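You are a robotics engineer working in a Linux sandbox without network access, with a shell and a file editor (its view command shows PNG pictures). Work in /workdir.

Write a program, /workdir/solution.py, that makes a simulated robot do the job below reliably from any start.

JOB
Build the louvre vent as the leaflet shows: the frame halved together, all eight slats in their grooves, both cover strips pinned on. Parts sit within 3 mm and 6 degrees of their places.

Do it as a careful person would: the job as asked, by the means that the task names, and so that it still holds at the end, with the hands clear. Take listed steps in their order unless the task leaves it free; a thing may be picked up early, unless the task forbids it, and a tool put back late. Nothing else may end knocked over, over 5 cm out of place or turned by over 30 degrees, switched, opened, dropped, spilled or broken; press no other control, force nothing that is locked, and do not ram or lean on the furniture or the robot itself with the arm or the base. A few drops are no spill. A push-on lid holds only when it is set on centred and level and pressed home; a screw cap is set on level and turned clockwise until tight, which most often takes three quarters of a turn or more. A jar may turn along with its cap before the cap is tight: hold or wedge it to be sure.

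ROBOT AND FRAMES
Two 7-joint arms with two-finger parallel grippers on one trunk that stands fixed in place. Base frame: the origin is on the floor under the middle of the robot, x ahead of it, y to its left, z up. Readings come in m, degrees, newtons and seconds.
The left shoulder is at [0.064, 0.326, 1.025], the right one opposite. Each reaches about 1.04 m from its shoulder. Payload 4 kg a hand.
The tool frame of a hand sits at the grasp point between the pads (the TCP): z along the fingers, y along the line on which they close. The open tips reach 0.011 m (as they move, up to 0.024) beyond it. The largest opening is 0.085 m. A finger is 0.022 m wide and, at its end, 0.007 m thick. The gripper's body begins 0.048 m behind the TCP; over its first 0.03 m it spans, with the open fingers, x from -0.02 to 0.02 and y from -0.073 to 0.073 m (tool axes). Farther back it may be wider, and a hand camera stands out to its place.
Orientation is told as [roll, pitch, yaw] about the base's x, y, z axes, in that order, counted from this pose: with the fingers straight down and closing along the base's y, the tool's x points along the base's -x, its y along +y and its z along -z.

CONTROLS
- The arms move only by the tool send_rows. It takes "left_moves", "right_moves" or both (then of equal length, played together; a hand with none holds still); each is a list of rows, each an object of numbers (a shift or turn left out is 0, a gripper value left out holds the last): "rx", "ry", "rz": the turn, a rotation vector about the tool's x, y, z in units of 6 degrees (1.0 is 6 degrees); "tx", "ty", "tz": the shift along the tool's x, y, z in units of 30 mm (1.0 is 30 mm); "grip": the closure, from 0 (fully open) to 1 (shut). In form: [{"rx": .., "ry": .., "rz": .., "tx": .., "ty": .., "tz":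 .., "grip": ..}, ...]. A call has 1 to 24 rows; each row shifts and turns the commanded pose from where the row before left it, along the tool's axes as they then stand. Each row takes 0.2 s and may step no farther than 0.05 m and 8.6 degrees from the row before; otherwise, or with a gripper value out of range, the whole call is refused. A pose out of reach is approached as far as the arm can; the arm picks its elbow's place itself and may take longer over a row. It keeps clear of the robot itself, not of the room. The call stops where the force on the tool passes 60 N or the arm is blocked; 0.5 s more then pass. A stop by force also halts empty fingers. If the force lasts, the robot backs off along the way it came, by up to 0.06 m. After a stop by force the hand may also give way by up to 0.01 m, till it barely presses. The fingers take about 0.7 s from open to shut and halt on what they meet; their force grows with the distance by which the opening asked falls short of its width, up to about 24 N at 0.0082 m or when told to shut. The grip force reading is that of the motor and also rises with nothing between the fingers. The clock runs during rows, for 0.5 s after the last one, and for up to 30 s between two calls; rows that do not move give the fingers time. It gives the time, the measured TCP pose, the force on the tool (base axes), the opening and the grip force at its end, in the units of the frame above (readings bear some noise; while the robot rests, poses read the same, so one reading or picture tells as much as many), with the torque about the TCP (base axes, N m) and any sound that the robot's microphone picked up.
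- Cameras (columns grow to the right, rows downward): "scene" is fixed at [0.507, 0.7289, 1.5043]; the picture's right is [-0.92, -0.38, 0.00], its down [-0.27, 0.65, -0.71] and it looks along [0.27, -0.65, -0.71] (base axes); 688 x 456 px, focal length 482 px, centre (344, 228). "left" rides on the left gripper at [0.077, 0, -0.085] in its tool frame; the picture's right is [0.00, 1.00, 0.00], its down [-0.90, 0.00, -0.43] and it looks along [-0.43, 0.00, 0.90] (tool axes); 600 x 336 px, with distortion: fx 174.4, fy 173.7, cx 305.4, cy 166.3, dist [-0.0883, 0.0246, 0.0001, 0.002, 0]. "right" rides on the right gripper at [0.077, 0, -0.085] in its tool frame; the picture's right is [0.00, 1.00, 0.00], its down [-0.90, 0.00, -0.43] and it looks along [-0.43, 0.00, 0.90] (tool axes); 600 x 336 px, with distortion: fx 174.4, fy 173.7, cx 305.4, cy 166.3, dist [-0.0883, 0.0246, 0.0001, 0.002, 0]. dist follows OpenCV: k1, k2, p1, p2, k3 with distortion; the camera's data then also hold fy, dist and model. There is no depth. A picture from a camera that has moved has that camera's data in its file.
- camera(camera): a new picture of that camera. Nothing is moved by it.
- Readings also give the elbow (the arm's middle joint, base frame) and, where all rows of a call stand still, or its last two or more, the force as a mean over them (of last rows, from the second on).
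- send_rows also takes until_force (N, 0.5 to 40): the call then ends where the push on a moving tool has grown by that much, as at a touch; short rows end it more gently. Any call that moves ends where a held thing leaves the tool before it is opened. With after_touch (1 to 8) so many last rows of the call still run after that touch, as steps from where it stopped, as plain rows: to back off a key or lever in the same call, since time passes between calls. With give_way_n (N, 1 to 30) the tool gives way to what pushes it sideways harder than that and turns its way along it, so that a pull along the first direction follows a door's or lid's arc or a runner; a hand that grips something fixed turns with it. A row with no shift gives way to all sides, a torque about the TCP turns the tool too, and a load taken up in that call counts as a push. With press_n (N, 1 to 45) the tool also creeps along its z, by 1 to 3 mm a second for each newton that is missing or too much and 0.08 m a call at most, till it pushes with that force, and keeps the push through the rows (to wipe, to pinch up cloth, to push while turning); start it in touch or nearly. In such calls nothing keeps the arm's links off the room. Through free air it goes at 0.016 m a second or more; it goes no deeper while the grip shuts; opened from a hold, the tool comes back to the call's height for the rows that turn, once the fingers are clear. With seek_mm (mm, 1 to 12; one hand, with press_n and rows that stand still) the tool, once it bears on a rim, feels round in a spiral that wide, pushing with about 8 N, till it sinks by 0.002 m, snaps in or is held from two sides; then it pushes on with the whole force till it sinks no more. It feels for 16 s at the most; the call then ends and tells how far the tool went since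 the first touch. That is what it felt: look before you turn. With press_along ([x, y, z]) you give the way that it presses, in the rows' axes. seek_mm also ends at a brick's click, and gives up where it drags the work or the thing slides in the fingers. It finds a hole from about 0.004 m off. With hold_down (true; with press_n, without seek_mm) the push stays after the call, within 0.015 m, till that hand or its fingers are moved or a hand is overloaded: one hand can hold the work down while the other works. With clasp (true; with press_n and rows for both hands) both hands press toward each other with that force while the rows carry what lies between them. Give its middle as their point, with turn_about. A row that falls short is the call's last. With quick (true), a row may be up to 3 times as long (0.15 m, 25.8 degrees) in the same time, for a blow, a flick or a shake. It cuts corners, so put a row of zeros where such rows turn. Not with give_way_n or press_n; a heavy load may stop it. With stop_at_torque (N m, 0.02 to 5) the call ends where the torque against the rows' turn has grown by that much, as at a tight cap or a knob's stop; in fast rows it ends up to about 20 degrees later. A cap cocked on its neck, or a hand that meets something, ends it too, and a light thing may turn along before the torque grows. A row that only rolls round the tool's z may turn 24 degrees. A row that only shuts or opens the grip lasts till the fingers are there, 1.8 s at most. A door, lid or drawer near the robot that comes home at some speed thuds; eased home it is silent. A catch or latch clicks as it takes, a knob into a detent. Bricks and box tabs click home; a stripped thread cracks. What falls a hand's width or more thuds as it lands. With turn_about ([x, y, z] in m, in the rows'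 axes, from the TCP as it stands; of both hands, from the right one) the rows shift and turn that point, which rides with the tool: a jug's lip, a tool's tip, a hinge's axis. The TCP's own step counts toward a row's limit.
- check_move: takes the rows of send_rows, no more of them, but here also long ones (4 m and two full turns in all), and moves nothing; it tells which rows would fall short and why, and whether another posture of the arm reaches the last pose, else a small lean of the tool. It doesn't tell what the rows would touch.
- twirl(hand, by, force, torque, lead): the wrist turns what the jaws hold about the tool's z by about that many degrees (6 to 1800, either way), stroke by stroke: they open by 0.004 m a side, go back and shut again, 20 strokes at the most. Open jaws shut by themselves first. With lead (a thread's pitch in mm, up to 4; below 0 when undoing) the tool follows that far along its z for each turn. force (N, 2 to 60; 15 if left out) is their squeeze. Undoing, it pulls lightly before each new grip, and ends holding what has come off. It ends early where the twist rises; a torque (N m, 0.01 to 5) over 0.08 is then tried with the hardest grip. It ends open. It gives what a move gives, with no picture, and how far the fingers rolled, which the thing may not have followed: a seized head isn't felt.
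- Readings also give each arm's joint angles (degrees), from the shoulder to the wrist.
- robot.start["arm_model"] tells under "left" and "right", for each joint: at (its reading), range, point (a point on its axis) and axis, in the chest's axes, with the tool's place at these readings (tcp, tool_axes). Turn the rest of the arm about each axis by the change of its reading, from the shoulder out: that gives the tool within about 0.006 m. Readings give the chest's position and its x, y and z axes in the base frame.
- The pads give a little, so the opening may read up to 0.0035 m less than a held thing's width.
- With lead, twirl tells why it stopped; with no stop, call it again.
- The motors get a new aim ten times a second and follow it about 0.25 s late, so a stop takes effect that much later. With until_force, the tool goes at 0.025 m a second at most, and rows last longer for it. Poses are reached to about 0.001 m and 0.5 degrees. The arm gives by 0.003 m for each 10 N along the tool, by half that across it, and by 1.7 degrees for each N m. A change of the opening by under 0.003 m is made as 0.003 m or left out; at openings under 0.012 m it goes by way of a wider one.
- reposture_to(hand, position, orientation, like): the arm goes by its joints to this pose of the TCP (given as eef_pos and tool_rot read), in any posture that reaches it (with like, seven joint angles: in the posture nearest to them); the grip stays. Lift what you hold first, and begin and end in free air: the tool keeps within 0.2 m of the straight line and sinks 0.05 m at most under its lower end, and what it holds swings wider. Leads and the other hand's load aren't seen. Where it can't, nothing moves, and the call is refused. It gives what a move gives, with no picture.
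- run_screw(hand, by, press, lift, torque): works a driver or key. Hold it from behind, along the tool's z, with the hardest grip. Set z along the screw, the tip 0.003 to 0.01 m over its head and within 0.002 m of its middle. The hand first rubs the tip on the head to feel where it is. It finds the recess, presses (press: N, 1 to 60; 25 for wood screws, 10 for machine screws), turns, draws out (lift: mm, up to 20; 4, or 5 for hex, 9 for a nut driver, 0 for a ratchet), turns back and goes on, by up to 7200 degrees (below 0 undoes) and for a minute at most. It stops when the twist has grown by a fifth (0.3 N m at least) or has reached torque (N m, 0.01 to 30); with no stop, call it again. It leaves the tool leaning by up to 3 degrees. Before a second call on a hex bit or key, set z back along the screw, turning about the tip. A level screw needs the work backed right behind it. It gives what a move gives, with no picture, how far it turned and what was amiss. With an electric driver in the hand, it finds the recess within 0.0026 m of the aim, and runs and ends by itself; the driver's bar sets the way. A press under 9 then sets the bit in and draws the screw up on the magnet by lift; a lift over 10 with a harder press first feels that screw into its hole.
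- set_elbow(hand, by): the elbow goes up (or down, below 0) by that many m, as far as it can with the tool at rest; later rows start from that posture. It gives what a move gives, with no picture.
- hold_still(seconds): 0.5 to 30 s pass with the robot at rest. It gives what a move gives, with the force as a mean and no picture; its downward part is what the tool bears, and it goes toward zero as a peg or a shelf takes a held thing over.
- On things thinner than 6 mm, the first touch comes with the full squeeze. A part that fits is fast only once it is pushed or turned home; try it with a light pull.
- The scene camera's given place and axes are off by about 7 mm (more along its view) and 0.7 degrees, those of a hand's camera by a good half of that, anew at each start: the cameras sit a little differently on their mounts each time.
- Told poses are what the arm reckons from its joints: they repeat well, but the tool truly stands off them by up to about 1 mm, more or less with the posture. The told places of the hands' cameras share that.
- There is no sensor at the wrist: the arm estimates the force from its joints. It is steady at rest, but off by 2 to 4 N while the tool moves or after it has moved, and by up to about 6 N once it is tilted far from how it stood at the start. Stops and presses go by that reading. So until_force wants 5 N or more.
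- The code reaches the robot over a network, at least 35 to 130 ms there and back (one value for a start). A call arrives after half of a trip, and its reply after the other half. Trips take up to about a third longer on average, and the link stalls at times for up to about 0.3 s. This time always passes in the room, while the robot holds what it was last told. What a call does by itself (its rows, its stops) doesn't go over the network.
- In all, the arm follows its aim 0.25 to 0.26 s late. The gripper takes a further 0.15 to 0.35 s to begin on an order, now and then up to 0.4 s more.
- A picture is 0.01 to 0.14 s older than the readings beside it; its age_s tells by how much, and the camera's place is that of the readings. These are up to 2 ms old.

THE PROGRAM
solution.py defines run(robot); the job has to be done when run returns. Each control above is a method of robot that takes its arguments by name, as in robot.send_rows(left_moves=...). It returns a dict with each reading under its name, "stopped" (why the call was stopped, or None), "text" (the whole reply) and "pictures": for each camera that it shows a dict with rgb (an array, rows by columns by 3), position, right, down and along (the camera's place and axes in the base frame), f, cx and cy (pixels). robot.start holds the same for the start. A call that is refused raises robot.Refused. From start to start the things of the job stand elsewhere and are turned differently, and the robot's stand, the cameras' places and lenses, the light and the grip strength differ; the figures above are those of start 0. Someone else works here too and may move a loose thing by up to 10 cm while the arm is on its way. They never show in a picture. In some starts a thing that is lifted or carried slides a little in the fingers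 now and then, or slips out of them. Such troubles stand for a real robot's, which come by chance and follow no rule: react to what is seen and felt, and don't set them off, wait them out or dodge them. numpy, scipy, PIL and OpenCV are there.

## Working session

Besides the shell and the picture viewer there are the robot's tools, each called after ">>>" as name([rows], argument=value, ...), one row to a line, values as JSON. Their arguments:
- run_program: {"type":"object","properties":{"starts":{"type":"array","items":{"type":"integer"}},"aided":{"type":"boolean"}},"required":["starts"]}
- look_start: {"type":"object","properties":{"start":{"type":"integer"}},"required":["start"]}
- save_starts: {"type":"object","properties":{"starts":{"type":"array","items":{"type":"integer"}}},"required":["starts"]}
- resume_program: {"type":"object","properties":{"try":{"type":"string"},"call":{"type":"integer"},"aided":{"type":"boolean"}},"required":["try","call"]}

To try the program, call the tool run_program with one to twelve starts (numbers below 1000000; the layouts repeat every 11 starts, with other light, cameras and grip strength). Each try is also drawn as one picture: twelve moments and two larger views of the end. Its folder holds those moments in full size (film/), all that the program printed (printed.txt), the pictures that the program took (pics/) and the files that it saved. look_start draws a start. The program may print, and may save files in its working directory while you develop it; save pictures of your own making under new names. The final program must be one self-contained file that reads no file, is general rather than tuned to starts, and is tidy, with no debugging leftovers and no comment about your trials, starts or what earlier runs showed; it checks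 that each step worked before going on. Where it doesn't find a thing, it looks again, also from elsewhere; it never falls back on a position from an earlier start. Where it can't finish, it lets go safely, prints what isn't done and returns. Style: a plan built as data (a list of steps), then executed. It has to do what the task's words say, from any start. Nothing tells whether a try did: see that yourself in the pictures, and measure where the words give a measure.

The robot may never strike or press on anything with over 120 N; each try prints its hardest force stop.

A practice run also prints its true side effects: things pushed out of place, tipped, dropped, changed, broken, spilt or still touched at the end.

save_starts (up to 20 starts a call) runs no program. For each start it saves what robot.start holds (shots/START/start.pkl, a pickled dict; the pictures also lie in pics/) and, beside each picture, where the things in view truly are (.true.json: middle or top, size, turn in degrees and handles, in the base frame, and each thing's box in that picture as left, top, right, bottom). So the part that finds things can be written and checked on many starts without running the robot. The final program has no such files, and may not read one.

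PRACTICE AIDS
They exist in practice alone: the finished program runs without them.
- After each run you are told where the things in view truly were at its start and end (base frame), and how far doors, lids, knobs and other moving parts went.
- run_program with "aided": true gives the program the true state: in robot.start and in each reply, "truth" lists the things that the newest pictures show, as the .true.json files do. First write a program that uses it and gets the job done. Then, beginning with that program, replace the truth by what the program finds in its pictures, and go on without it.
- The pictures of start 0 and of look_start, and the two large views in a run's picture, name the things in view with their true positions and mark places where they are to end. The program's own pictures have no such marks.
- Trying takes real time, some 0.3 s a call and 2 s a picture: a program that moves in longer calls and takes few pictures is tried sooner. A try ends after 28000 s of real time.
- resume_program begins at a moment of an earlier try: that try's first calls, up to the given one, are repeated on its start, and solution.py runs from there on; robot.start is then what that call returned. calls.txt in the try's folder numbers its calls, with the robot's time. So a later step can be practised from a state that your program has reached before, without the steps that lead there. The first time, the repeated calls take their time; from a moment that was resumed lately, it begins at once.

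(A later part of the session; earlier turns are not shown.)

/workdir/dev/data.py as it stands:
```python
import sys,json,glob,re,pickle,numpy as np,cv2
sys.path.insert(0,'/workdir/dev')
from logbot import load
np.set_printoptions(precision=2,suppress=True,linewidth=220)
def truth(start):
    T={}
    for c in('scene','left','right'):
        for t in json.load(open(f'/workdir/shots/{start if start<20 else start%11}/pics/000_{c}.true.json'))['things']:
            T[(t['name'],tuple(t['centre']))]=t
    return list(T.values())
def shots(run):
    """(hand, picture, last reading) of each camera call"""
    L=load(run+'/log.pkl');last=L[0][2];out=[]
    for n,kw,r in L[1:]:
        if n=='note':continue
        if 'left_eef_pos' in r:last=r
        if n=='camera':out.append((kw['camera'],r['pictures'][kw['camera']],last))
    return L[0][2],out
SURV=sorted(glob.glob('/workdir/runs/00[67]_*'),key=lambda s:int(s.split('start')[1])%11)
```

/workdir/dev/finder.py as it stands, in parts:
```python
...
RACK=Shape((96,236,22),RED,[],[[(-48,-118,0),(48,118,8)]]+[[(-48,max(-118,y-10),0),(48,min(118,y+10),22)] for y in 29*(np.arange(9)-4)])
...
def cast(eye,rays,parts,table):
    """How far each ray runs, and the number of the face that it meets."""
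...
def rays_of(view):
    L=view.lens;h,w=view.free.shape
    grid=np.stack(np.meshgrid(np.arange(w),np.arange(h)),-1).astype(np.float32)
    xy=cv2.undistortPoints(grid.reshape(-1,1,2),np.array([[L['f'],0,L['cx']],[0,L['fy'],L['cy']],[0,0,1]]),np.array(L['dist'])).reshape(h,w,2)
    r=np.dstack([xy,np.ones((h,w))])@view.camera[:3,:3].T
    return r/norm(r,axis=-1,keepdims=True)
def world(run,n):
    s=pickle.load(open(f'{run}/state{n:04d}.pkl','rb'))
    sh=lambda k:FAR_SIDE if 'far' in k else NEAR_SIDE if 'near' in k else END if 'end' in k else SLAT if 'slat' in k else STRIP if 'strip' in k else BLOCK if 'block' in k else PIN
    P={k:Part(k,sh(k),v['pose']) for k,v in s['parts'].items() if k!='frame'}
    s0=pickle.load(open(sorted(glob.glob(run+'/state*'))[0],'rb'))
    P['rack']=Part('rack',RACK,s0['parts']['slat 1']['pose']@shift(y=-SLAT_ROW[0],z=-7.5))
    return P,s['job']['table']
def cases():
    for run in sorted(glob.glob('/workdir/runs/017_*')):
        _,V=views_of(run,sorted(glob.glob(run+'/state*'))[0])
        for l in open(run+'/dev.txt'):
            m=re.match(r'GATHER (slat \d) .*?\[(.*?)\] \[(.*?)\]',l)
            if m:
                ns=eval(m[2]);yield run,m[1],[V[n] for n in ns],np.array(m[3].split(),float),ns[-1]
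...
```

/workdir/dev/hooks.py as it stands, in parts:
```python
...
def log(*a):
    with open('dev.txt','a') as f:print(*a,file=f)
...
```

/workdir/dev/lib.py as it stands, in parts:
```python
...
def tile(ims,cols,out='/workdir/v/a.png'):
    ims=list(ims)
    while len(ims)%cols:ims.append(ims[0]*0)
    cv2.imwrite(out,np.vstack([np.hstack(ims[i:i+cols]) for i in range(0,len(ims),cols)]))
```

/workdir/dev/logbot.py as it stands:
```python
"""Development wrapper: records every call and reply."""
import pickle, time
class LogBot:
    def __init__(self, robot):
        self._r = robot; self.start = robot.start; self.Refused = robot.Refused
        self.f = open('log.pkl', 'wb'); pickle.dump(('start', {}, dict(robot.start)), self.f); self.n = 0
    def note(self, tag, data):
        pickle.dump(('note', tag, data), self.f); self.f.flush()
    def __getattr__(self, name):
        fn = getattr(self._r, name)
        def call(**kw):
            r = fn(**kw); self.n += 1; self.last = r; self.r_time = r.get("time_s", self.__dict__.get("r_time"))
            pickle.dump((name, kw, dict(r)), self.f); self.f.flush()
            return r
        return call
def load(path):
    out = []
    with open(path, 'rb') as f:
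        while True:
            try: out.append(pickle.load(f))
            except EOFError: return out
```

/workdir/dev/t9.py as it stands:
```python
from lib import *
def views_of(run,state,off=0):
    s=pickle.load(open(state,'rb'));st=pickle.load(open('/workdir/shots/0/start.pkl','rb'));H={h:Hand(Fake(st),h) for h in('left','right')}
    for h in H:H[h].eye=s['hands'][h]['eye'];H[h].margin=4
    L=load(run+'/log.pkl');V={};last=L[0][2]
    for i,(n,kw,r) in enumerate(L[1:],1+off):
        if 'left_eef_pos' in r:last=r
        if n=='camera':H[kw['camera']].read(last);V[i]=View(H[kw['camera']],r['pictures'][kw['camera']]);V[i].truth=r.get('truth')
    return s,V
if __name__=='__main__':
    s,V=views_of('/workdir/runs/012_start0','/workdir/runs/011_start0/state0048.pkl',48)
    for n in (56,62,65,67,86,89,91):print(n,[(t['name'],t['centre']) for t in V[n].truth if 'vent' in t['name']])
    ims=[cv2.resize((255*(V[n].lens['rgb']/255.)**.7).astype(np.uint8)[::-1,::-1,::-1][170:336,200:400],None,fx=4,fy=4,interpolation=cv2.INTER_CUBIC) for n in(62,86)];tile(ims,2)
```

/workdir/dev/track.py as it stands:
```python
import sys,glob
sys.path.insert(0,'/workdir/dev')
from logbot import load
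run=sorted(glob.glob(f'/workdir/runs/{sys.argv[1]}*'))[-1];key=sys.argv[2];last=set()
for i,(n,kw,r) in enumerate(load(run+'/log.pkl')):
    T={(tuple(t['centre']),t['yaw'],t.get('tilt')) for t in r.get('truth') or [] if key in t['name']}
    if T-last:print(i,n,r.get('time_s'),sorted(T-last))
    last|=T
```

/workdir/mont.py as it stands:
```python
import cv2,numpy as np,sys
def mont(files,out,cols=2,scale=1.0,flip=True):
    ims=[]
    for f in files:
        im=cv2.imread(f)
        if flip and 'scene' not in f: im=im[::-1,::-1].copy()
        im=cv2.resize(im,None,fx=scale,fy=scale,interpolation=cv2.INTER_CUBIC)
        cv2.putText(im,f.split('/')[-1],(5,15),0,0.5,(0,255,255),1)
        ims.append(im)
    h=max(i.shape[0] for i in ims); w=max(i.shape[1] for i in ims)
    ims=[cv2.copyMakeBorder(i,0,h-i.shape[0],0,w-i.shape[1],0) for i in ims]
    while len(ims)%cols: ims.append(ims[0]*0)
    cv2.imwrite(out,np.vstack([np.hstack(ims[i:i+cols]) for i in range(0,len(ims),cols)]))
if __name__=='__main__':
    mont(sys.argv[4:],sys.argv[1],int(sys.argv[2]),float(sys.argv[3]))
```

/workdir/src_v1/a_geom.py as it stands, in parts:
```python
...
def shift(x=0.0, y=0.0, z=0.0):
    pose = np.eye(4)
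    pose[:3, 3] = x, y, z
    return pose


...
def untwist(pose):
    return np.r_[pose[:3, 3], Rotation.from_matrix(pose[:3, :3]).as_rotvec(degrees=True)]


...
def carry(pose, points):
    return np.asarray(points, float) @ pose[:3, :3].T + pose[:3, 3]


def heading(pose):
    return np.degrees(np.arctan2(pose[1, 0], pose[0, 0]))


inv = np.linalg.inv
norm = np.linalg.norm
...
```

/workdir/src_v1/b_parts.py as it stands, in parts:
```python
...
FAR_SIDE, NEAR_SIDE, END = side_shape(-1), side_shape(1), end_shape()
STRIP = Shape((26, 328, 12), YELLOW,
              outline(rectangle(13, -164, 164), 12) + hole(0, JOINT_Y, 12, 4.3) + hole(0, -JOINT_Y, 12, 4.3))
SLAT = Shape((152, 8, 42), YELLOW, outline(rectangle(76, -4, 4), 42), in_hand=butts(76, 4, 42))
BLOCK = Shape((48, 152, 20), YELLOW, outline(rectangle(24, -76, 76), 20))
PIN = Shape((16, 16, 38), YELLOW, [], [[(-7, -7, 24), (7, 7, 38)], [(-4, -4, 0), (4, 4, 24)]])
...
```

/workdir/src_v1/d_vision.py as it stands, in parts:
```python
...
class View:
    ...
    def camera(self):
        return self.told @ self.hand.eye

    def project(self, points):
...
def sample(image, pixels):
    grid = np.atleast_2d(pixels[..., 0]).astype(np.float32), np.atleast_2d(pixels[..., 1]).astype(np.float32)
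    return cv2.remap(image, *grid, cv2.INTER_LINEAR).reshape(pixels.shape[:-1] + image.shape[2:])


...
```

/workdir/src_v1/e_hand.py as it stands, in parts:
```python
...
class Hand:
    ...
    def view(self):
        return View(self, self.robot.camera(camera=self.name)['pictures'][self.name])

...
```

View /workdir/v/a.png

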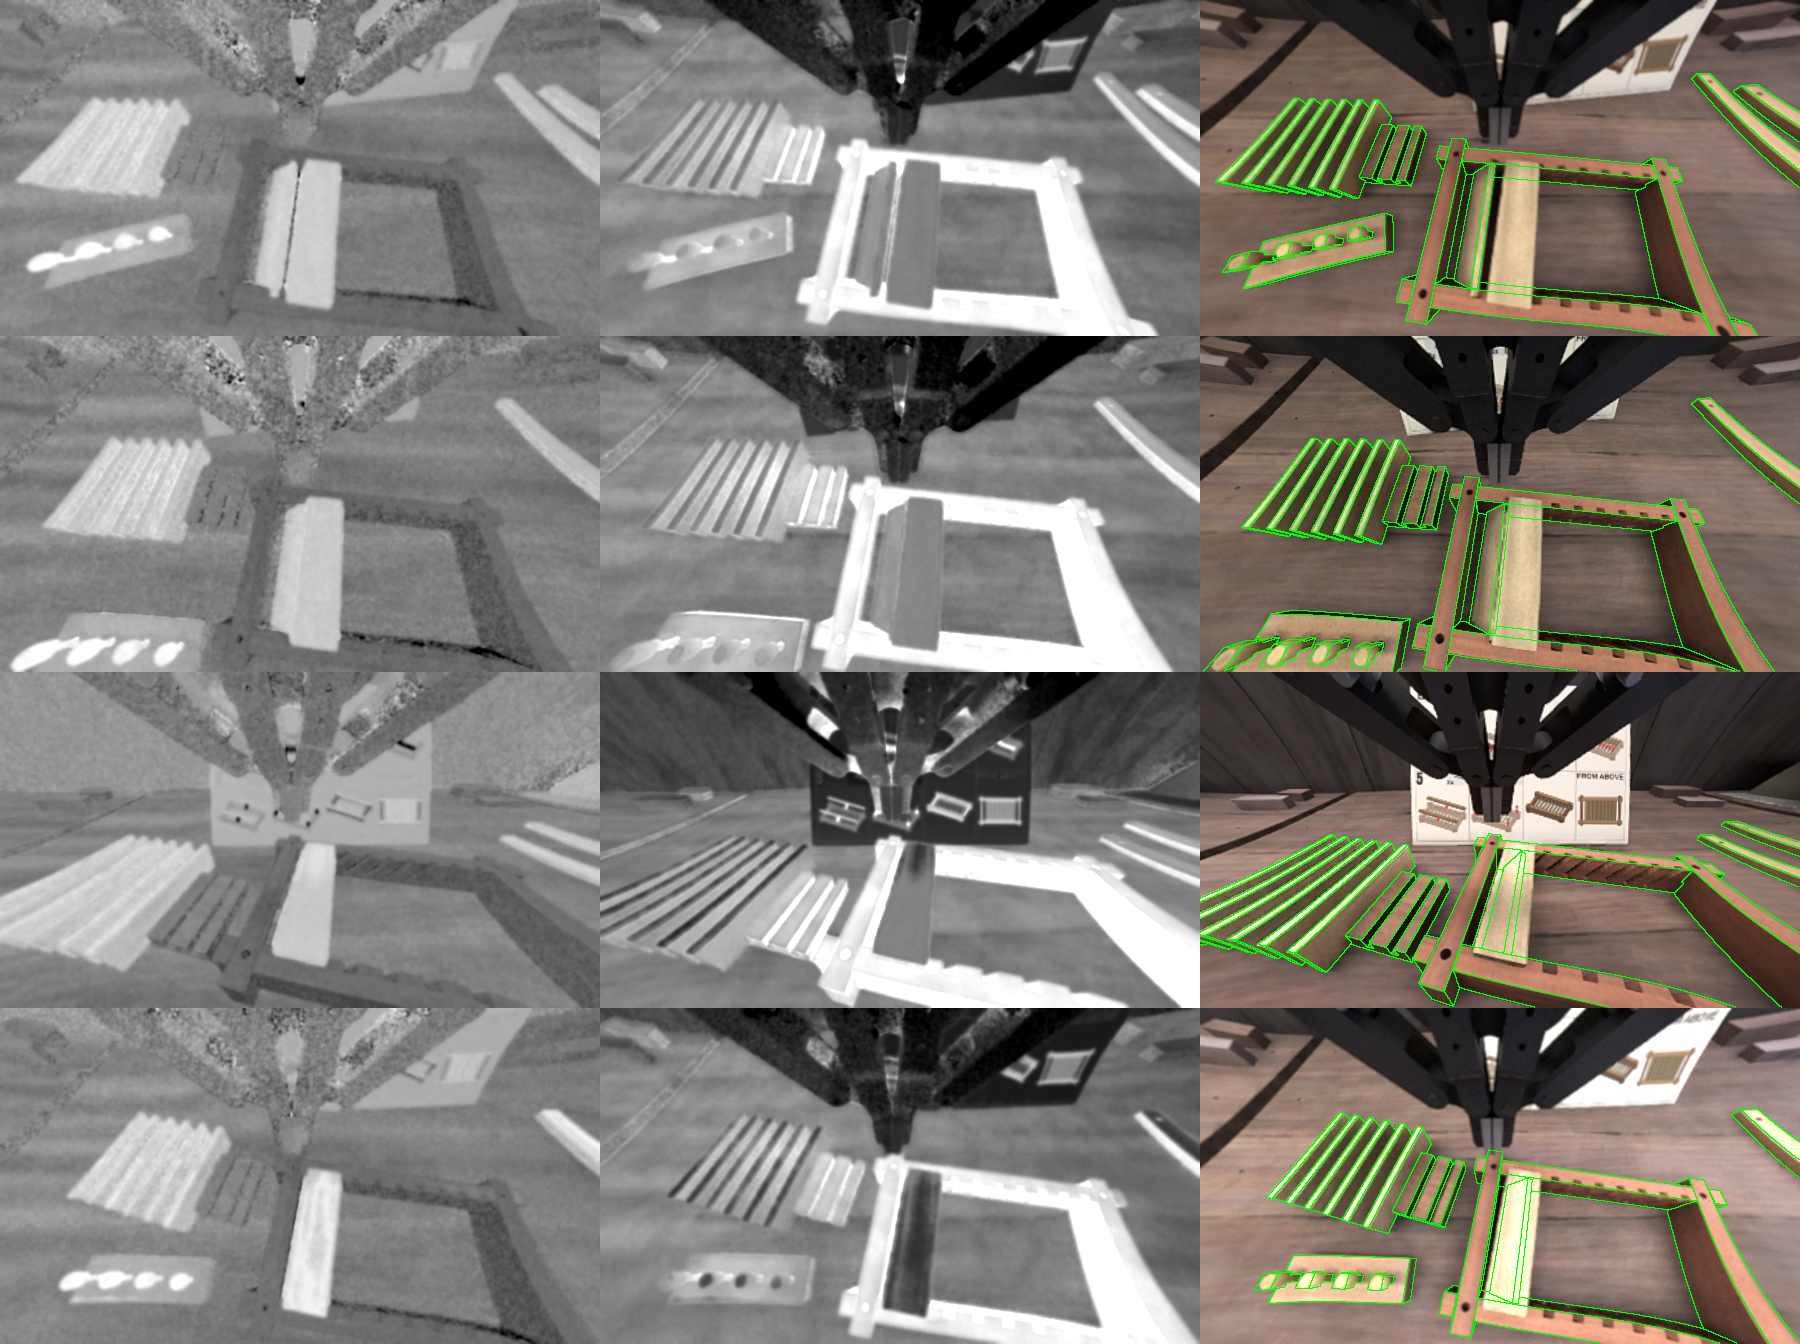

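```bash
cd /workdir && cat > dev/finder2.py <<'E'
from finder import *
for sh,t in((SLAT,(-.03,.17)),(STRIP,(.03,.18)),(PIN,(-.04,.28)),(BLOCK,(.03,.16)),(END,(.2,.135)),(FAR_SIDE,(.2,.135)),(NEAR_SIDE,(.2,.135)),(RACK,(.12,.12))):sh.tint=t
def skin(boxes,spacing):
    """Samples of the boxes' outer faces and edges: rows of point, two normals (equal on a face) and the area or length."""
    rows=[]
    for low,high in boxes:
        counts=np.maximum(np.round((high-low)/spacing),1)
        inner=[low[k]+(np.arange(counts[k])+.5)*(high-low)[k]/counts[k] for k in range(3)]
        for signs in itertools.product((-1,0,1),repeat=3):
            normals=np.diag(signs)[np.nonzero(signs)]
            if len(normals) in(1,2):
                size=np.prod(((high-low)/counts)[np.equal(signs,0)])
                rows+=[[*point,*normals[0],*normals[-1],size] for point in itertools.product(*[(inner[k],[high[k]],[low[k]])[s] for k,s in enumerate(signs)])]
    rows=np.array(rows);point,a,b=rows[:,:3],rows[:,3:6],rows[:,6:9]
    inside=lambda p:((boxes[:,0]<p[:,None])&(p[:,None]<boxes[:,1])).all(2).any(1)
    return rows[~inside(point+.2*a-.1*b)&~inside(point+.2*b-.1*a)]
class Evidence:
    def __init__(s,view,shape,parts,table):
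        s.view=view
        far,face=cast(view.camera[:3,3],rays_of(view),parts,table)
        logs=np.log(cv2.GaussianBlur(view.image,(0,0),.7)+4);tint=logs[...,:2]-logs[...,1:]
        tint-=np.median(tint[(view.free>0)&(face<0)&(far<350)],0)
        expected=np.array([p.shape.tint for p in parts]+[(0,0)])[face//3]
        s.gain=np.tanh((((tint-expected)**2).sum(2)-((tint-shape.tint)**2).sum(2))/.012).astype(np.float32)
        gx,gy=(cv2.Sobel(np.dstack([logs[...,1],2.5*tint]),-1,k,1-k)/8 for k in(1,0))
        tensor=np.dstack([(gx*gx-gy*gy).sum(2),(2*gx*gy).sum(2)])
        power=norm(tensor,axis=2)
        tensor*=(power/(cv2.dilate(power,np.ones((3,3)))+.03**2)**2)[...,None]
        s.new=(cv2.morphologyEx((face+1).astype(np.uint8),cv2.MORPH_GRADIENT,np.ones((3,3)))==0).astype(np.float32)
        s.tensor=tensor;s.far=np.where(view.free>0,far,0).astype(np.float32)
        s.gain-=norm(tensor,axis=2)*.6
    def blur(s,sigma):
        soft=lambda im:cv2.GaussianBlur(im,(0,0),sigma)
        new=.3+.7*s.new[...,None]
        s.maps=np.dstack([s.far,soft(s.gain),soft(s.tensor*new)*(.5+sigma)]).astype(np.float32)
    def score(s,poses,rows):
        into=(inv(s.view.camera)@poses).astype(np.float32);rows=rows.astype(np.float32)
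        turned=lambda v:v@into[:,:3,:3].transpose(0,2,1)
        points=turned(rows[:,:3])+into[:,None,:3,3];distance=norm(points,axis=2)
        facing=-np.minimum(*((turned(rows[:,k:k+3])*points).sum(2) for k in(3,6)))/distance
        px=s.view.project(points);m=sample(s.maps,px)
        seen=(facing>0)&(distance<m[...,0]+4)
        tangent=np.cross(rows[:,3:6],rows[:,6:9]);edge=tangent.any(1)
        d=s.view.project(points[:,edge]+turned(tangent[edge]))-px[:,edge];dx,dy=d[...,0],d[...,1];l=np.hypot(dx,dy)+1e-6
        value=m[...,1]*facing*.12
        value[:,edge]=((dy*dy-dx*dx)*m[:,edge,2]-2*dx*dy*m[:,edge,3])/l-.2*l
        return (seen*value)@rows[:,9]
def search(views,shape,parts,table,spot,radius=130,rng=np.random.default_rng(0),N=200000,verbose=False):
    t0=time.time()
    ev=[Evidence(v,shape,parts,table) for v in views]
    rows=skin(shape.boxes,10);mid=np.array([0,0,shape.size[2]/2]);rows[:,:3]-=mid
    def score(poses,rows):
        return np.concatenate([sum(e.score(c,rows) for e in ev) for c in np.array_split(poses,len(poses)//3000+1)])
    poses=np.tile(np.eye(4),(N,1,1))
    poses[:,:3,:3]=Rotation.from_euler('xyz',np.c_[rng.uniform(-180,180,N),rng.normal(0,8,N),np.where(rng.random(N)<.6,rng.normal(0,20,N),rng.uniform(-180,180,N))],degrees=True).as_matrix()
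    poses[:,:2,3]=spot+rng.normal(0,radius/2.5,(N,2));poses[:,2,3]=table+abs(poses[:,2,:3])@shape.size/2+rng.uniform(0,50,N)
    for e in ev:e.blur(4)
    t1=time.time()
    few=rows[rng.choice(len(rows),32,replace=False)]
    poses=poses[np.argsort(-score(poses,few))[:5000]]
    t2=time.time()
    span=np.array([8,4,4,12,3,3.])
    for sigma,keep,tries,rounds,step in((4,150,12,6,1),(2,40,25,8,.5),(1,8,80,8,.25),(.6,3,150,8,.1)):
        for e in ev:e.blur(sigma)
        poses=poses[np.argsort(-score(poses,rows))]
        out=[]
        for p in poses:
            if all(norm((p-q)[:3,3])>4*step or abs(p[:3,1]@q[:3,1])<.98 for q in out):out.append(p)
            if len(out)==keep:break
        poses=np.array(out);keep=len(out)
        for _ in range(rounds):
            d=rng.normal(0,1,(keep,tries,6))*span*step*rng.choice([0,.4,1.2],(keep,tries,6));d[:,0]=0
            D=np.tile(np.eye(4),(keep,tries,1,1));D[...,:3,3]=d[...,:3];D[...,:3,:3]=Rotation.from_rotvec(d[...,3:].reshape(-1,3),degrees=True).as_matrix().reshape(keep,tries,3,3)
            T=poses[:,None]@D;S=score(T.reshape(-1,4,4),rows).reshape(keep,tries)
            poses=T[np.arange(keep),S.argmax(1)];best=S.max(1)
        if verbose:print('   ',sigma,np.sort(-best)[:8].round(0))
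    if verbose:print('    time',t1-t0,t2-t1,time.time()-t2)
    return poses[best.argmax()]@shift(*-mid),best.max()/len(views),ev
def overlay(v,shape,pose):
    im=(255*(v.lens['rgb']/255.)**.75).astype(np.uint8)[...,::-1].copy();r=skin(shape.boxes,3);r=r[np.cross(r[:,3:6],r[:,6:9]).any(1)]
    for u in v.project(carry(inv(v.camera)@pose,r[:,:3])):cv2.circle(im,tuple((u*8).astype(int)),5,(255,0,0),-1,cv2.LINE_AA,3)
    return im[::-1,::-1]
if __name__=='__main__':
    ims=[];known={}
    for run,name,views,spot,n in cases():
        if name!='slat 2' and run[-1] in'34':continue
        P,table=world(run,n)
        for (r,k),p in known.items():
            if r==run:P[k].pose=p
        parts=[p for k,p in P.items() if k!=name]
        pose,sc,ev=search(views,SLAT,parts,table,spot,verbose=True);known[run,name]=pose
        c=carry(pose,(0,0,21));T=min((t for v in views for t in v.truth if 'slat' in t['name']),key=lambda t:norm(np.array(t['centre'])*1000-c))
        print(run[-6:],name,len(views),'score %.0f'%sc,'err',np.array(T['centre'])*1000-c,'yaw %.1f'%heading(pose),T['yaw'],'tilt %.1f'%np.degrees(np.arccos(abs(pose[2,2]))),T['tilt'])
        ims.append(overlay(views[0],SLAT,pose))
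    tile(ims,3)
E
cd dev && python finder2.py
```

```text
    4 [-4337. -4328. -4323. -4289. -4275. -4258. -4255. -4239.]
    2 [-4368. -4367. -4364. -4360. -4360. -4360. -4358. -4354.]
    1 [-4112. -4109. -4107. -4104. -4103. -4092. -4091.]
    0.6 [-3858. -3858. -3856.]
    time 4.630279302597046 4.28759503364563 4.343887805938721
start3 slat 2 5 score 772 err [ 0.96 -0.03 -0.64] yaw -8.2 86.0 tilt 89.3 90
    4 [-3657. -3636. -3625. -3615. -3612. -3611. -3604. -3595.]
    2 [-3791. -3788. -3787. -3787. -3782. -3772. -3772. -3771.]
    1 [-3631. -3630. -3630. -3625. -3620. -3610. -3556. -3523.]
    0.6 [-3479. -3478. -3399.]
    time 4.473912954330444 4.484556674957275 4.524011135101318
start4 slat 2 5 score 696 err [2.17 0.22 1.12] yaw -6.8 79.0 tilt 89.4 90
    4 [-1418. -1367. -1363. -1353. -1349. -1348. -1339. -1334.]
    2 [-1600. -1593. -1591. -1588. -1582. -1581. -1581. -1578.]
    1 [-1522. -1520. -1519. -1517. -1517. -1513. -1498. -1285.]
    0.6 [-1404. -1401. -1401.]
    time 2.654705762863159 2.4820353984832764 2.6019694805145264
start5 slat 2 3 score 468 err [1.2  0.18 0.46] yaw -13.2 -102.0 tilt 85.4 90
    4 [-1816. -1797. -1796. -1794. -1792. -1787. -1784. -1781.]
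    2 [-1877. -1876. -1873. -1870. -1869. -1868. -1866. -1862.]
    1 [-1831. -1830. -1829. -1829. -1828. -1826. -1825. -1823.]
    0.6 [-1770. -1770. -1770.]
    time 2.6041455268859863 2.460304021835327 2.7309701442718506
start5 slat 5 3 score 590 err [ 1.48 -1.11 -0.59] yaw -14.0 -103.0 tilt 70.3 77
    4 [-1077. -1046. -1043. -1041. -1038. -1007. -1006. -1006.]
    2 [-1262. -1260. -1255. -1254. -1250. -1250. -1247. -1243.]
    1 [-1296. -1296. -1295. -1294. -1293. -1292. -1290. -1275.]
    0.6 [-1257. -1257. -1256.]
    time 1.8984935283660889 1.7504675388336182 1.8990757465362549
start5 slat 8 2 score 629 err [ 0.17 -1.34  1.89] yaw -4.9 84.0 tilt 86.5 90
    4 [-2685. -2668. -2667. -2666. -2664. -2660. -2635. -2633.]
    2 [-2732. -2729. -2721. -2719. -2713. -2711. -2705. -2704.]
    1 [-2512. -2511. -2508. -2507. -2506. -2505. -2502. -2501.]
    0.6 [-2308.]
    time 4.487295150756836 4.45898699760437 4.1355040073394775
start6 slat 2 5 score 462 err [ 0.83  1.44 -1.46] yaw 168.9 -89.0 tilt 88.2 90
    4 [-1651. -1598. -1587. -1583. -1550. -1546. -1537. -1535.]
    2 [-1672. -1671. -1669. -1666. -1662. -1657. -1657. -1657.]
    1 [-1581. -1581. -1579. -1579. -1577. -1573. -1571. -1567.]
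    0.6 [-1421. -1421. -1419.]
    time 3.548429012298584 3.4143035411834717 3.63573956489563
start6 slat 5 4 score 355 err [-0.07  0.7   0.52] yaw -14.6 -104.0 tilt 25.5 26
    4 [-1358. -1353. -1341. -1326. -1326. -1323. -1316. -1311.]
    2 [-1443. -1440. -1438. -1437. -1436. -1433. -1432. -1430.]
    1 [-1391. -1390. -1390. -1389. -1379. -1350. -1349. -1348.]
    0.6 [-1302. -1302. -1302.]
    time 1.8243424892425537 1.5804963111877441 1.785609483718872
start6 slat 7 2 score 651 err [ 1.36  0.95 -2.12] yaw -14.4 -96.0 tilt 85.4 90
    4 [-699. -696. -696. -693. -692. -684. -684. -681.]
    2 [-739. -733. -729. -727. -726. -724. -720. -719.]
    1 [-724. -724. -723. -720. -717. -716. -657. -644.]
    0.6 [-653. -652. -651.]
    time 1.836353063583374 1.5891366004943848 1.7408971786499023
start6 slat 8 2 score 326 err [ 0.19 -0.31  1.54] yaw -12.7 -102.0 tilt 0.4 0
```

View /workdir/v/a.png

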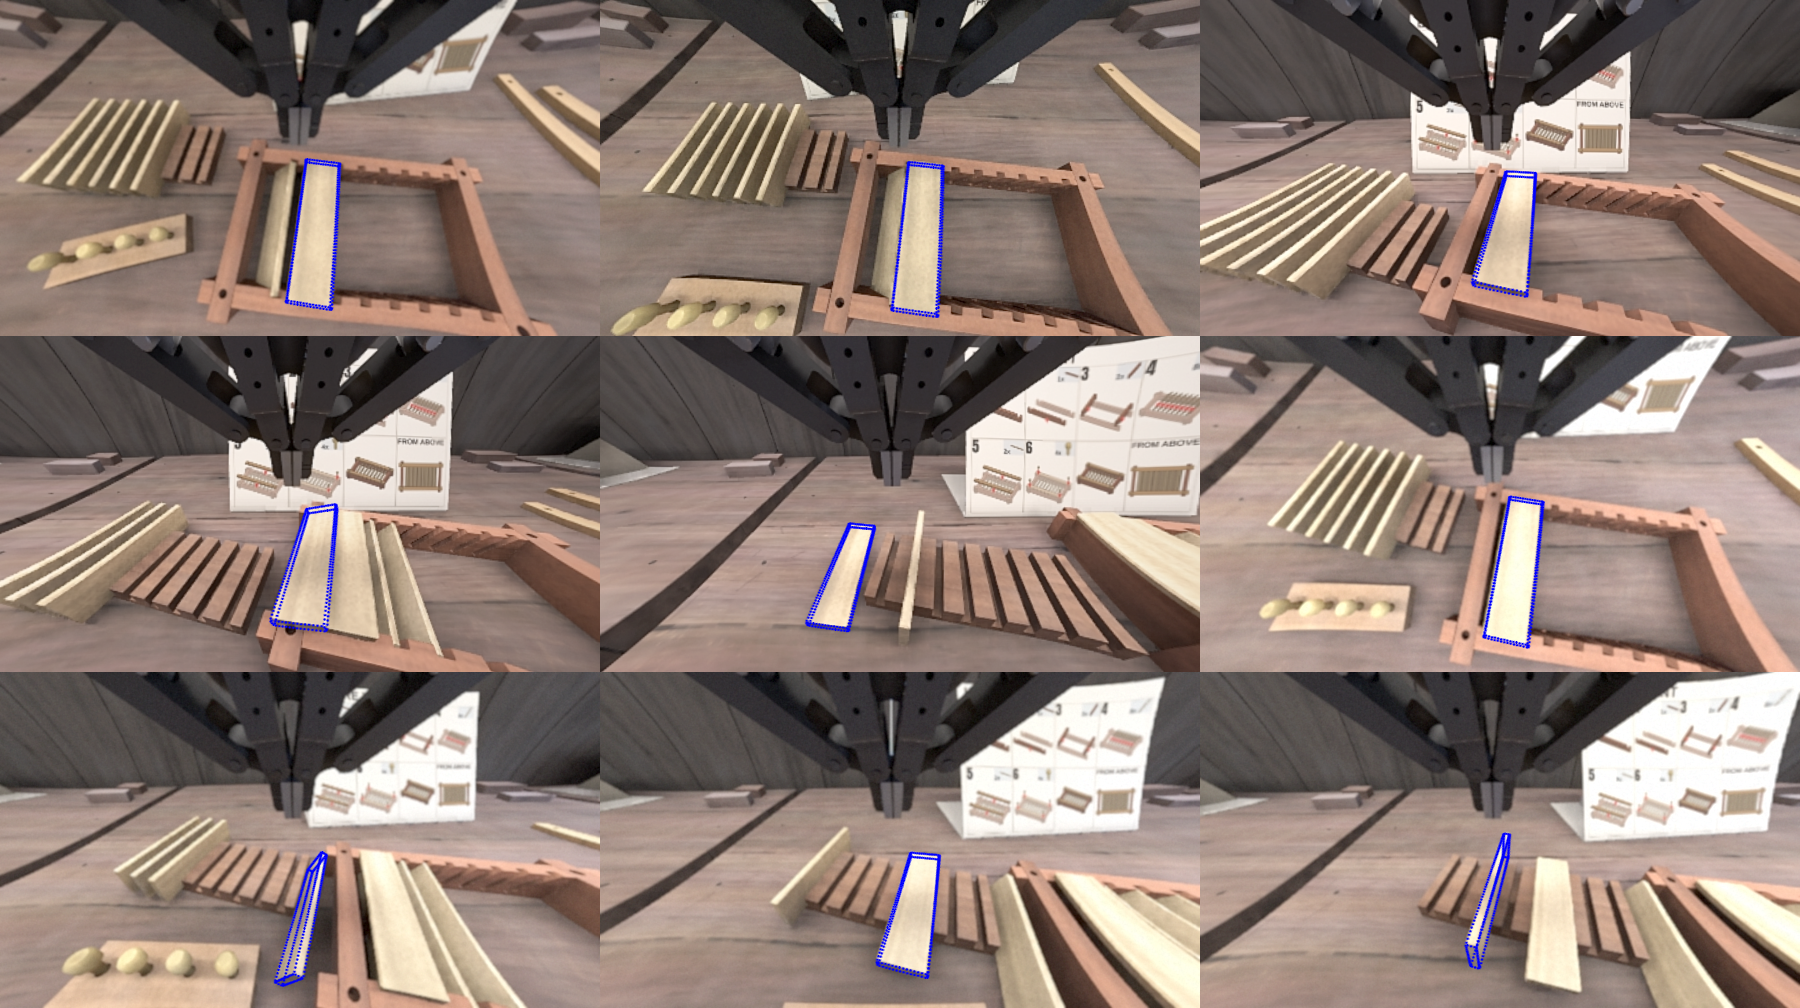

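```bash
cd /workdir && cat > dev/rack.py <<'E'
from lib import *
for run in sys.argv[1:]:
    out=[]
    for f in sorted(glob.glob(run+'/state*')):
        s=pickle.load(open(f,'rb'))['parts'];d=untwist(inv(s['far side']['pose'])@s['near side']['pose']);out.append('%.1f'%d[1])
    print(run[-10:],' '.join(out))
E
cd dev; python rack.py ../runs/015_start{0,3,4,5,6}; grep -E "PIN|TRUE cover" ../runs/015_start{4,6}/dev.txt | cut -c20-140; grep -A12 "==== slat 8" ../runs/015_start4/dev.txt | head -3; awk '/==== cover strip 2/,0' ../runs/015_start4/dev.txt | cut -c1-170 | head -24
```

```text
015_start0 29.4 -21.0 -0.5 0.7 1.9 1.9 2.5 3.4 1.5 1.7 0.8 0.8 0.8 0.8 0.8 0.8 0.8 0.8 0.8 0.8 0.8
015_start3 -20.9 -57.8 -0.7 0.6 0.2 0.2 0.6 0.4 -0.5 -0.6 -0.6 -0.7 -1.2 -0.9 -0.9 -0.9 -0.9 -0.9 -0.9 -0.9 -0.9 -0.9 -0.9
015_start4 52.6 -0.4 0.0 0.5 0.7 0.7 1.6 1.2 1.0 0.6 0.4 -0.4 -0.8 -0.6 -0.6 -0.2 -0.2 -0.2 -0.2 -0.2 -0.2 -0.2 -0.2
015_start5 -53.3 -36.5 0.0 -1.5 0.9 0.9 2.3 2.1 0.7 -0.6 -1.2 -1.8 -2.5 -2.6 -2.6 -2.4 -2.4 -2.4 -2.4 -2.4 -2.4 -2.4 -2.4
015_start6 -34.9 0.0 -0.6 0.3 1.7 1.7 2.2 1.7 1.3 1.5 -0.2 -0.3 -0.2 -0.6 -0.6 -0.8 -0.8 -0.8 -0.8 -0.8 -0.8 -0.8 -0.8
dev.txt:   PIN [ 0.44  0.76  0.3   0.11 -0.08  0.01]
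dev.txt:   PIN [ 0.39 -0.1   0.94 -0.29 -0.03 -0.09]
dev.txt:       TRUE cover strip 1 (array([ 0.1,  0.8, -0.8]), '', '')
dev.txt:       TRUE cover strip 1 (array([-0.5,  0.5,  0.3]), '', '')
dev.txt:       TRUE cover strip 2 (array([-0.1,  0.9, -0.8]), '', '')
dev.txt:       TRUE cover strip 2 (array([ 0.1,  0.8, -0.4]), '', '')
dev.txt:   PIN [ 3.43 -1.07 -0.41 -0.02 -0.99  0.2 ]
dev.txt:   PIN [ 3.46 -0.39  0.01  0.05 -1.07 -0.2 ]
dev.txt:   PIN [ 3.74 -1.22 -1.11 -0.2  -1.21  0.03]
dev.txt:   PIN [ -0.56   0.03 -13.44   0.08  -0.03   0.23]
dev.txt:   PIN [-0.01  0.29  1.2   0.04  0.03  0.01]
dev.txt:   PIN [-0.19  0.26  1.12  0.01 -0.18 -0.02]
dev.txt:       TRUE cover strip 1 (array([ 0.3, -0.1, -0.2]), '', '')
dev.txt:       TRUE cover strip 1 (array([-0.4,  0.5,  0.4]), '', '')
dev.txt:       TRUE cover strip 2 (array([ 0.3,  0.3, -0.2]), '', '')
dev.txt:       TRUE cover strip 2 (array([ 0.5, -0.3,  1.1]), '', '')
dev.txt:   PIN [  0.89  -0.62 -13.32  -0.1    0.08   0.07]
dev.txt:   PIN [  0.01  -0.39 -12.88  -0.09  -0.12   0.17]
dev.txt:   PIN [ -0.23  -0.2  -12.97  -0.12   0.02   0.07]
dev.txt:   PIN [ -0.84  -0.12 -13.65  -0.09   0.28  -0.13]
[208] ==== slat 8
[209]   move left [ 479.7  359.2 1020.7] err [ 0.92 -0.4   0.19  0.19 -0.03  0.1 ] F [-0.8  0.8  0.9] w 12.0 st 519 
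[209] ==== park
[235] ==== cover strip 2
[236]   move right [ 480.2 -400.1 1020.1] err [-0.21  0.1   0.14  0.18  0.23 -0.  ] F [-0.5  1.1  0.1] w 40.0 st 524 
[236] ==== park
[237]   move left [562.7 258.  858.5] err [ 0.47 -0.46  0.28  0.11  0.04  0.2 ] F [-1.   3.1  2.5] w 25.9 st 422 
[238] look left warp [ 0.    0.09 -0.08 -0.01  0.01  0.01]
       pin block  [ 0.51 -0.02  0.    0.    0.    0.23] [[40, 40], [13, 13]] 
       TRUE pin block None
[239]   move left [564.1 258.4 834.1] err [-0.47  0.03 -0.5  -0.    0.01 -0.04] F [-1.   0.9  3.4] w 25.9 st 416 
[240]   move left [563.4 258.4 803.4] err [ 0.43  0.01 -0.08 -0.    0.11 -0.04] F [-1.2  1.   1.4] w 25.9 st 410 
[242]   move left [563.4 257.8 843.8] err [ 0.16 -0.58 -0.43 -0.   -0.02 -0.04] F [-0.4  0.5  0.9] w 16.0 st 418 
[243]   move left [708.2 -99.2 859.6] err [ 0.01 -0.88 -0.19 -0.02 -0.5  -0.1 ] F [-1.7  2.6  1.8] w 16.0 st 684 
[244] look left warp [ 0.01  0.05 -0.06 -0.01  0.01  0.01]
       frame  [-0.56  0.52  0.    0.   -0.   -0.18] [[0, 0], [0, 0]] 
       near side  [-0.56  0.77 -0.    0.   -0.   -0.18] [[0, 0], [0, 0]] MISSED
       far side  [-0.55  0.26  0.   -0.   -0.   -0.18] [[0, 0], [0, 0]] MISSED
       cover strip 1  [-0.61  0.32  0.   -0.   -0.   -0.2 ] [[74, 81], [10, 11]] 
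       TRUE pin 1 (array([-283.2,  361.7,  -54.1]), 'BIG', {'yaw': -92.0, 'tilt': 0, 'foot_top_z': [0.75, 0.788]})
[245]   move left [706.7 -98.2 853.3] err [-0.09 -0.5  -0.96 -0.18 -0.09 -0.01] F [-2.5  0.5  2.9] w 16.0 st 683 
[246]   move left [709.1 -99.7 836.8] err [ -6.94  -1.09 -11.77  -0.05  -0.99  -0.19] F [-1.8  2.5 12.9] w 16.0 st 679 
   PIN [ 3.43 -1.07 -0.41 -0.02 -0.99  0.2 ]
[248]   move left [706.4 -98.3 864.2] err [ 0.18 -0.69 -0.95 -0.18  0.01 -0.01] F [-0.4  2.2  1. ] w 26.4 st 686 
[248] ==== pin 1
[249]   move left [564.1 296.7 858.6] err [ 0.59  0.31 -0.35  0.2  -0.08 -0.05] F [-0.9  1.5  1.8] w 26.4 st 417 
[250] look left warp [ 0.    0.16 -0.16 -0.01  0.    0.  ]
```

```bash
cd /workdir && cat > dev/t12.py <<'E'
from t9 import *
s,V=views_of('/workdir/runs/015_start3','/workdir/runs/015_start3/state0022.pkl')
g=lambda v:cv2.resize((255*(v.lens['rgb']/255.)**.8).astype(np.uint8)[::-1,::-1,::-1][100:240,220:380],None,fx=5,fy=5,interpolation=cv2.INTER_CUBIC)
tile([g(V[n]) for n in (231,243)],2)
E
cd dev && python t12.py; ls ../runs/015_start3/state*
```

```text
../runs/015_start3/state0022.pkl
../runs/015_start3/state0035.pkl
../runs/015_start3/state0048.pkl
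../runs/015_start3/state0069.pkl
../runs/015_start3/state0090.pkl
../runs/015_start3/state0091.pkl
../runs/015_start3/state0104.pkl
../runs/015_start3/state0117.pkl
../runs/015_start3/state0130.pkl
../runs/015_start3/state0143.pkl
../runs/015_start3/state0156.pkl
../runs/015_start3/state0169.pkl
../runs/015_start3/state0182.pkl
../runs/015_start3/state0195.pkl
../runs/015_start3/state0196.pkl
../runs/015_start3/state0209.pkl
../runs/015_start3/state0222.pkl
../runs/015_start3/state0223.pkl
../runs/015_start3/state0235.pkl
../runs/015_start3/state0247.pkl
../runs/015_start3/state0259.pkl
../runs/015_start3/state0271.pkl
../runs/015_start3/state0272.pkl
```

View /workdir/v/a.png

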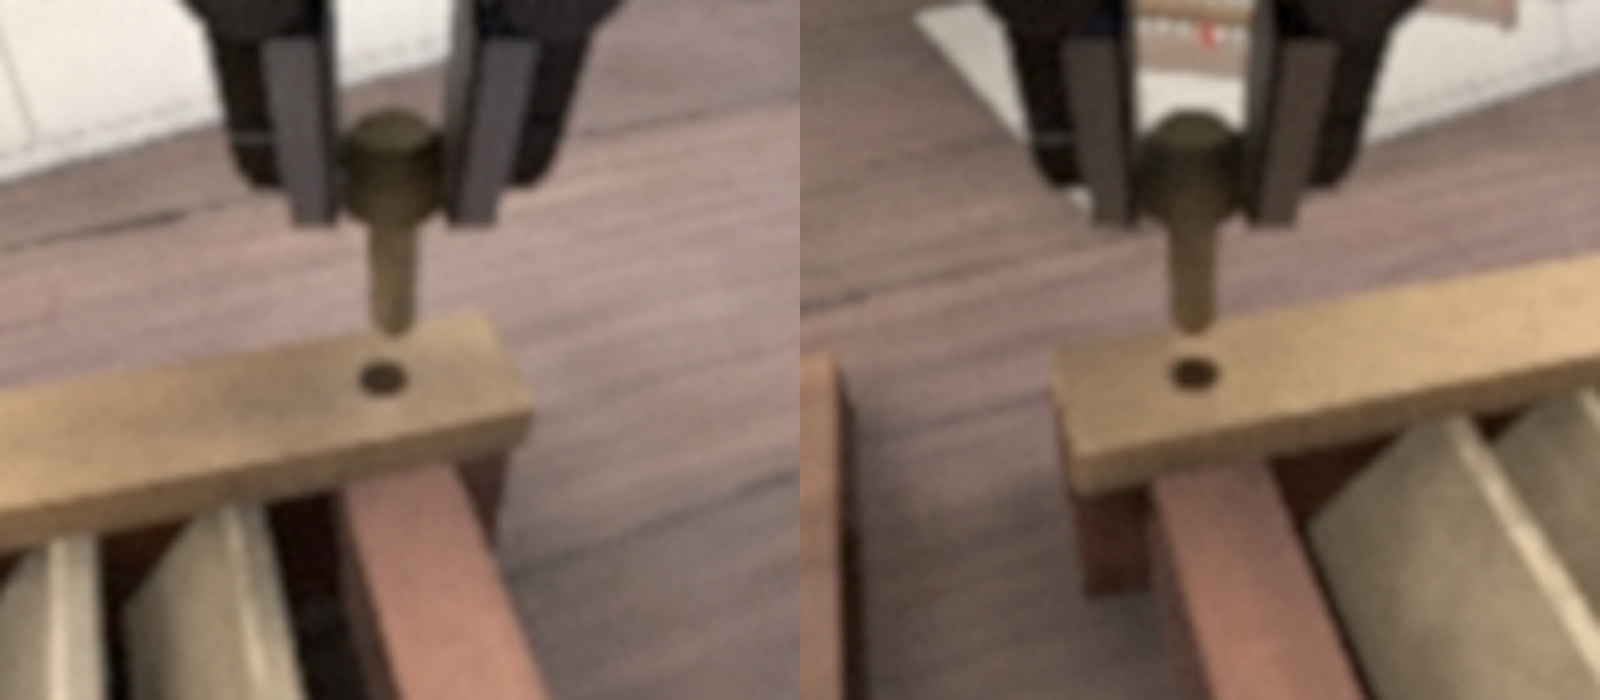

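```bash
cd /workdir && cat > dev/calls.py <<'E'
import sys,glob,re
sys.path.insert(0,'/workdir/dev')
from logbot import load
run=sorted(glob.glob(f'/workdir/runs/{sys.argv[1]}*'))[-1];L=[l for l in load(run+'/log.pkl') if l[0]!='note']
for n in map(int,sys.argv[2:]):
    name,kw,r=L[n];print(n,name,{k:(v if 'moves' not in k else len(v)) for k,v in kw.items()});print(r['text'][:700])
E
python dev/calls.py 015_start4 246; python dev/track.py 015_start4 pin | tail -22; awk '/==== pin 1/,0' runs/015_start4/dev.txt | grep -E "PIN|move" | cut -c1-250 | grep -B1 PIN
```

```text
246 send_rows {'left_moves': 15, 'until_force': 20}
time_s: 390.8
left_eef_pos: [0.7091, -0.0997, 0.8368]
left_tool_rot: [0.0, -20.9, -19.8]
left_contact_force: [-1.8, 2.5, 12.9]
left_moment: [-0.32, -0.45, -0.12]
left_width: 0.016
left_finger_force: 26.5
left_joint angles: [28.2, 64.2, -23.3, 44.8, 32.3, 55.4, 150.2]
left_elbow: [0.3961, 0.157, 1.2101]
right_eef_pos: [0.4799, -0.4002, 1.0203]
right_tool_rot: [-0.3, 0.2, -60.0]
right_contact_force: [-1.9, 0.8, 1.6]
right_moment: [-0.24, -0.31, -0.1]
right_width: 0.04
right_finger_force: 0.0
right_joint angles: [-48.9, 29.7, -61.9, 88.6, 26.4, 78.2, 104.5]
right_elbow: [0.1872, -0.4889, 1.3929]
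left joints allow a turn about the tool's z of: [30.0, -360.0]
chest position: [-0.0001, 0.0, 1.0249
0 start 0.0 [((0.574, 0.334, 0.769), -92.0, 0), ((0.575, 0.372, 0.769), -92.0, 0)]
265 send_rows 416.5 [((0.574, 0.335, 0.769), -92.0, 3)]
266 send_rows 418.2 [((0.574, 0.334, 0.809), -92.0, 3)]
267 send_rows 421.9 [((0.557, -0.088, 0.825), -110.0, 3)]
269 send_rows 422.7 [((0.557, -0.087, 0.818), -110.0, 3)]
270 send_rows 426.3 [((0.558, -0.088, 0.803), -109.0, 6)]
271 send_rows 427.8 [((0.558, -0.088, 0.789), -108.0, 0)]
277 send_rows 436.0 [((0.575, 0.372, 0.769), -92.0, 2)]
278 send_rows 437.3 [((0.575, 0.373, 0.81), -92.0, 2)]
279 send_rows 439.4 [((0.585, 0.191, 0.825), -110.0, 1)]
281 send_rows 440.3 [((0.586, 0.191, 0.818), -110.0, 1)]
282 send_rows 443.8 [((0.586, 0.191, 0.789), -110.0, 1)]
283 send_rows 444.9 [((0.586, 0.191, 0.789), -110.0, 0)]
[258]   move left [738.1 178.9 837. ] err [ -7.02  -0.4  -12.19   0.02  -1.07   0.21] F [-2.4  2.4 15.4] w 16.0 st 594 
   PIN [ 3.46 -0.39  0.01  0.05 -1.07 -0.2 ]
--
[270]   move left [550.5 -85.9 836.2] err [ -6.82  -1.04 -11.03   0.18  -1.21  -0.09] F [ 0.4  2.  18.2] w 16.0 st 548 
   PIN [ 3.74 -1.22 -1.11 -0.2  -1.21  0.03]
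--
[282]   move left [577.5 193.6 823.3] err [ 0.36 -0.08 -0.72 -0.16 -0.03 -0.19] F [-0.8  2.1  2.5] w 16.0 st 438 
   PIN [ -0.56   0.03 -13.44   0.08  -0.03   0.23]
```

```bash
cd /workdir && python mont.py v/a.png 2 1.3 runs/015_start4/film/11*.png runs/015_start6/film/11*.png
```

```text
(no output)
```

View /workdir/runs/015_start4/film.png

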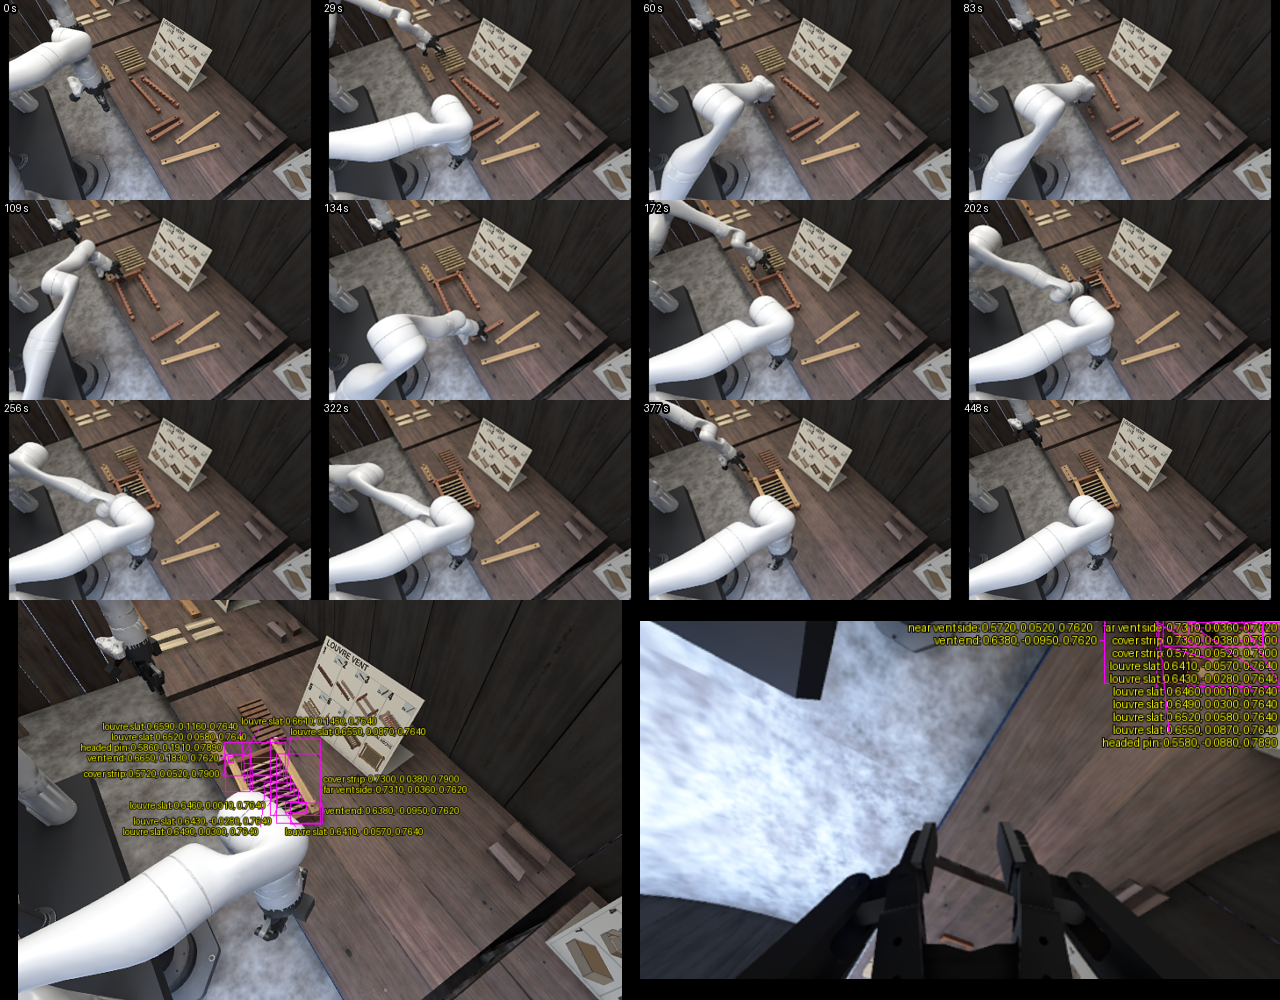

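```bash
cd /workdir && sed -i 's/\[:700\]/[int(__import__("os").environ.get("FROM",0)):]/' dev/calls.py && FROM=640 python dev/calls.py 015_start4 246 258 270 282 66 ; sed -n '246,247p;258p' runs/015_start4/calls.txt; python - <<'E'
import sys;sys.path.insert(0,'/workdir/dev')
from logbot import load
L=load('/workdir/runs/015_start4/log.pkl');print(L[246][2].keys(),L[246][2]['stopped'],L[245][2]['time_s'],L[246][2]['time_s'],L[281][2].get('time_s'),L[282][2]['time_s'])
E
```

```text
246 send_rows {'left_moves': 15, 'until_force': 20}
s z of: [30.0, -360.0]
chest position: [-0.0001, 0.0, 1.0249]
chest axes: [[1.0, 0.0, 0.0003], [0.0, 1.0, 0.0], [-0.0003, 0.0, 1.0]]
258 send_rows {'left_moves': 15, 'until_force': 20}
f: [20.0, -360.0]
chest position: [-0.0002, -0.0001, 1.0249]
chest axes: [[1.0, 0.0, 0.0004], [0.0, 1.0, 0.0001], [-0.0004, -0.0001, 1.0]]
270 send_rows {'left_moves': 15, 'until_force': 20}
 z of: [60.0, -360.0]
chest position: [-0.0001, 0.0001, 1.0249]
chest axes: [[1.0, 0.0, 0.0003], [0.0, 1.0, -0.0001], [-0.0003, 0.0001, 1.0]]
282 send_rows {'left_moves': 15, 'until_force': 20}
f: [50.0, -360.0]
chest position: [0.0002, 0.0, 1.0249]
chest axes: [[1.0, 0.0, 0.0], [0.0, 1.0, 0.0], [0.0, 0.0, 1.0]]
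66 send_rows {'right_moves': 1}
[0.349, -0.274, 1.3259]
right joints allow a turn about the tool's z of: [360.0, -80.0]
chest position: [0.0002, 0.0, 1.0249]
chest axes: [[1.0, 0.0, 0.0], [0.0, 1.0, 0.0], [0.0, 0.0, 1.0]]
246 390.8 s send_rows
247 392.3 s send_rows
258 408.2 s send_rows
dict_keys(['stopped', 'text', 'time_s', 'left_eef_pos', 'left_tool_rot', 'left_contact_force', 'left_moment', 'left_width', 'left_finger_force', 'left_joint angles', 'left_elbow', 'right_eef_pos', 'right_tool_rot', 'right_contact_force', 'right_moment', 'right_width', 'right_finger_force', 'right_joint angles', 'right_elbow', "left joints allow a turn about the tool's z of", 'chest position', 'chest axes', 'truth', 'pictures']) None 387.2 390.8 440.3 443.8
```

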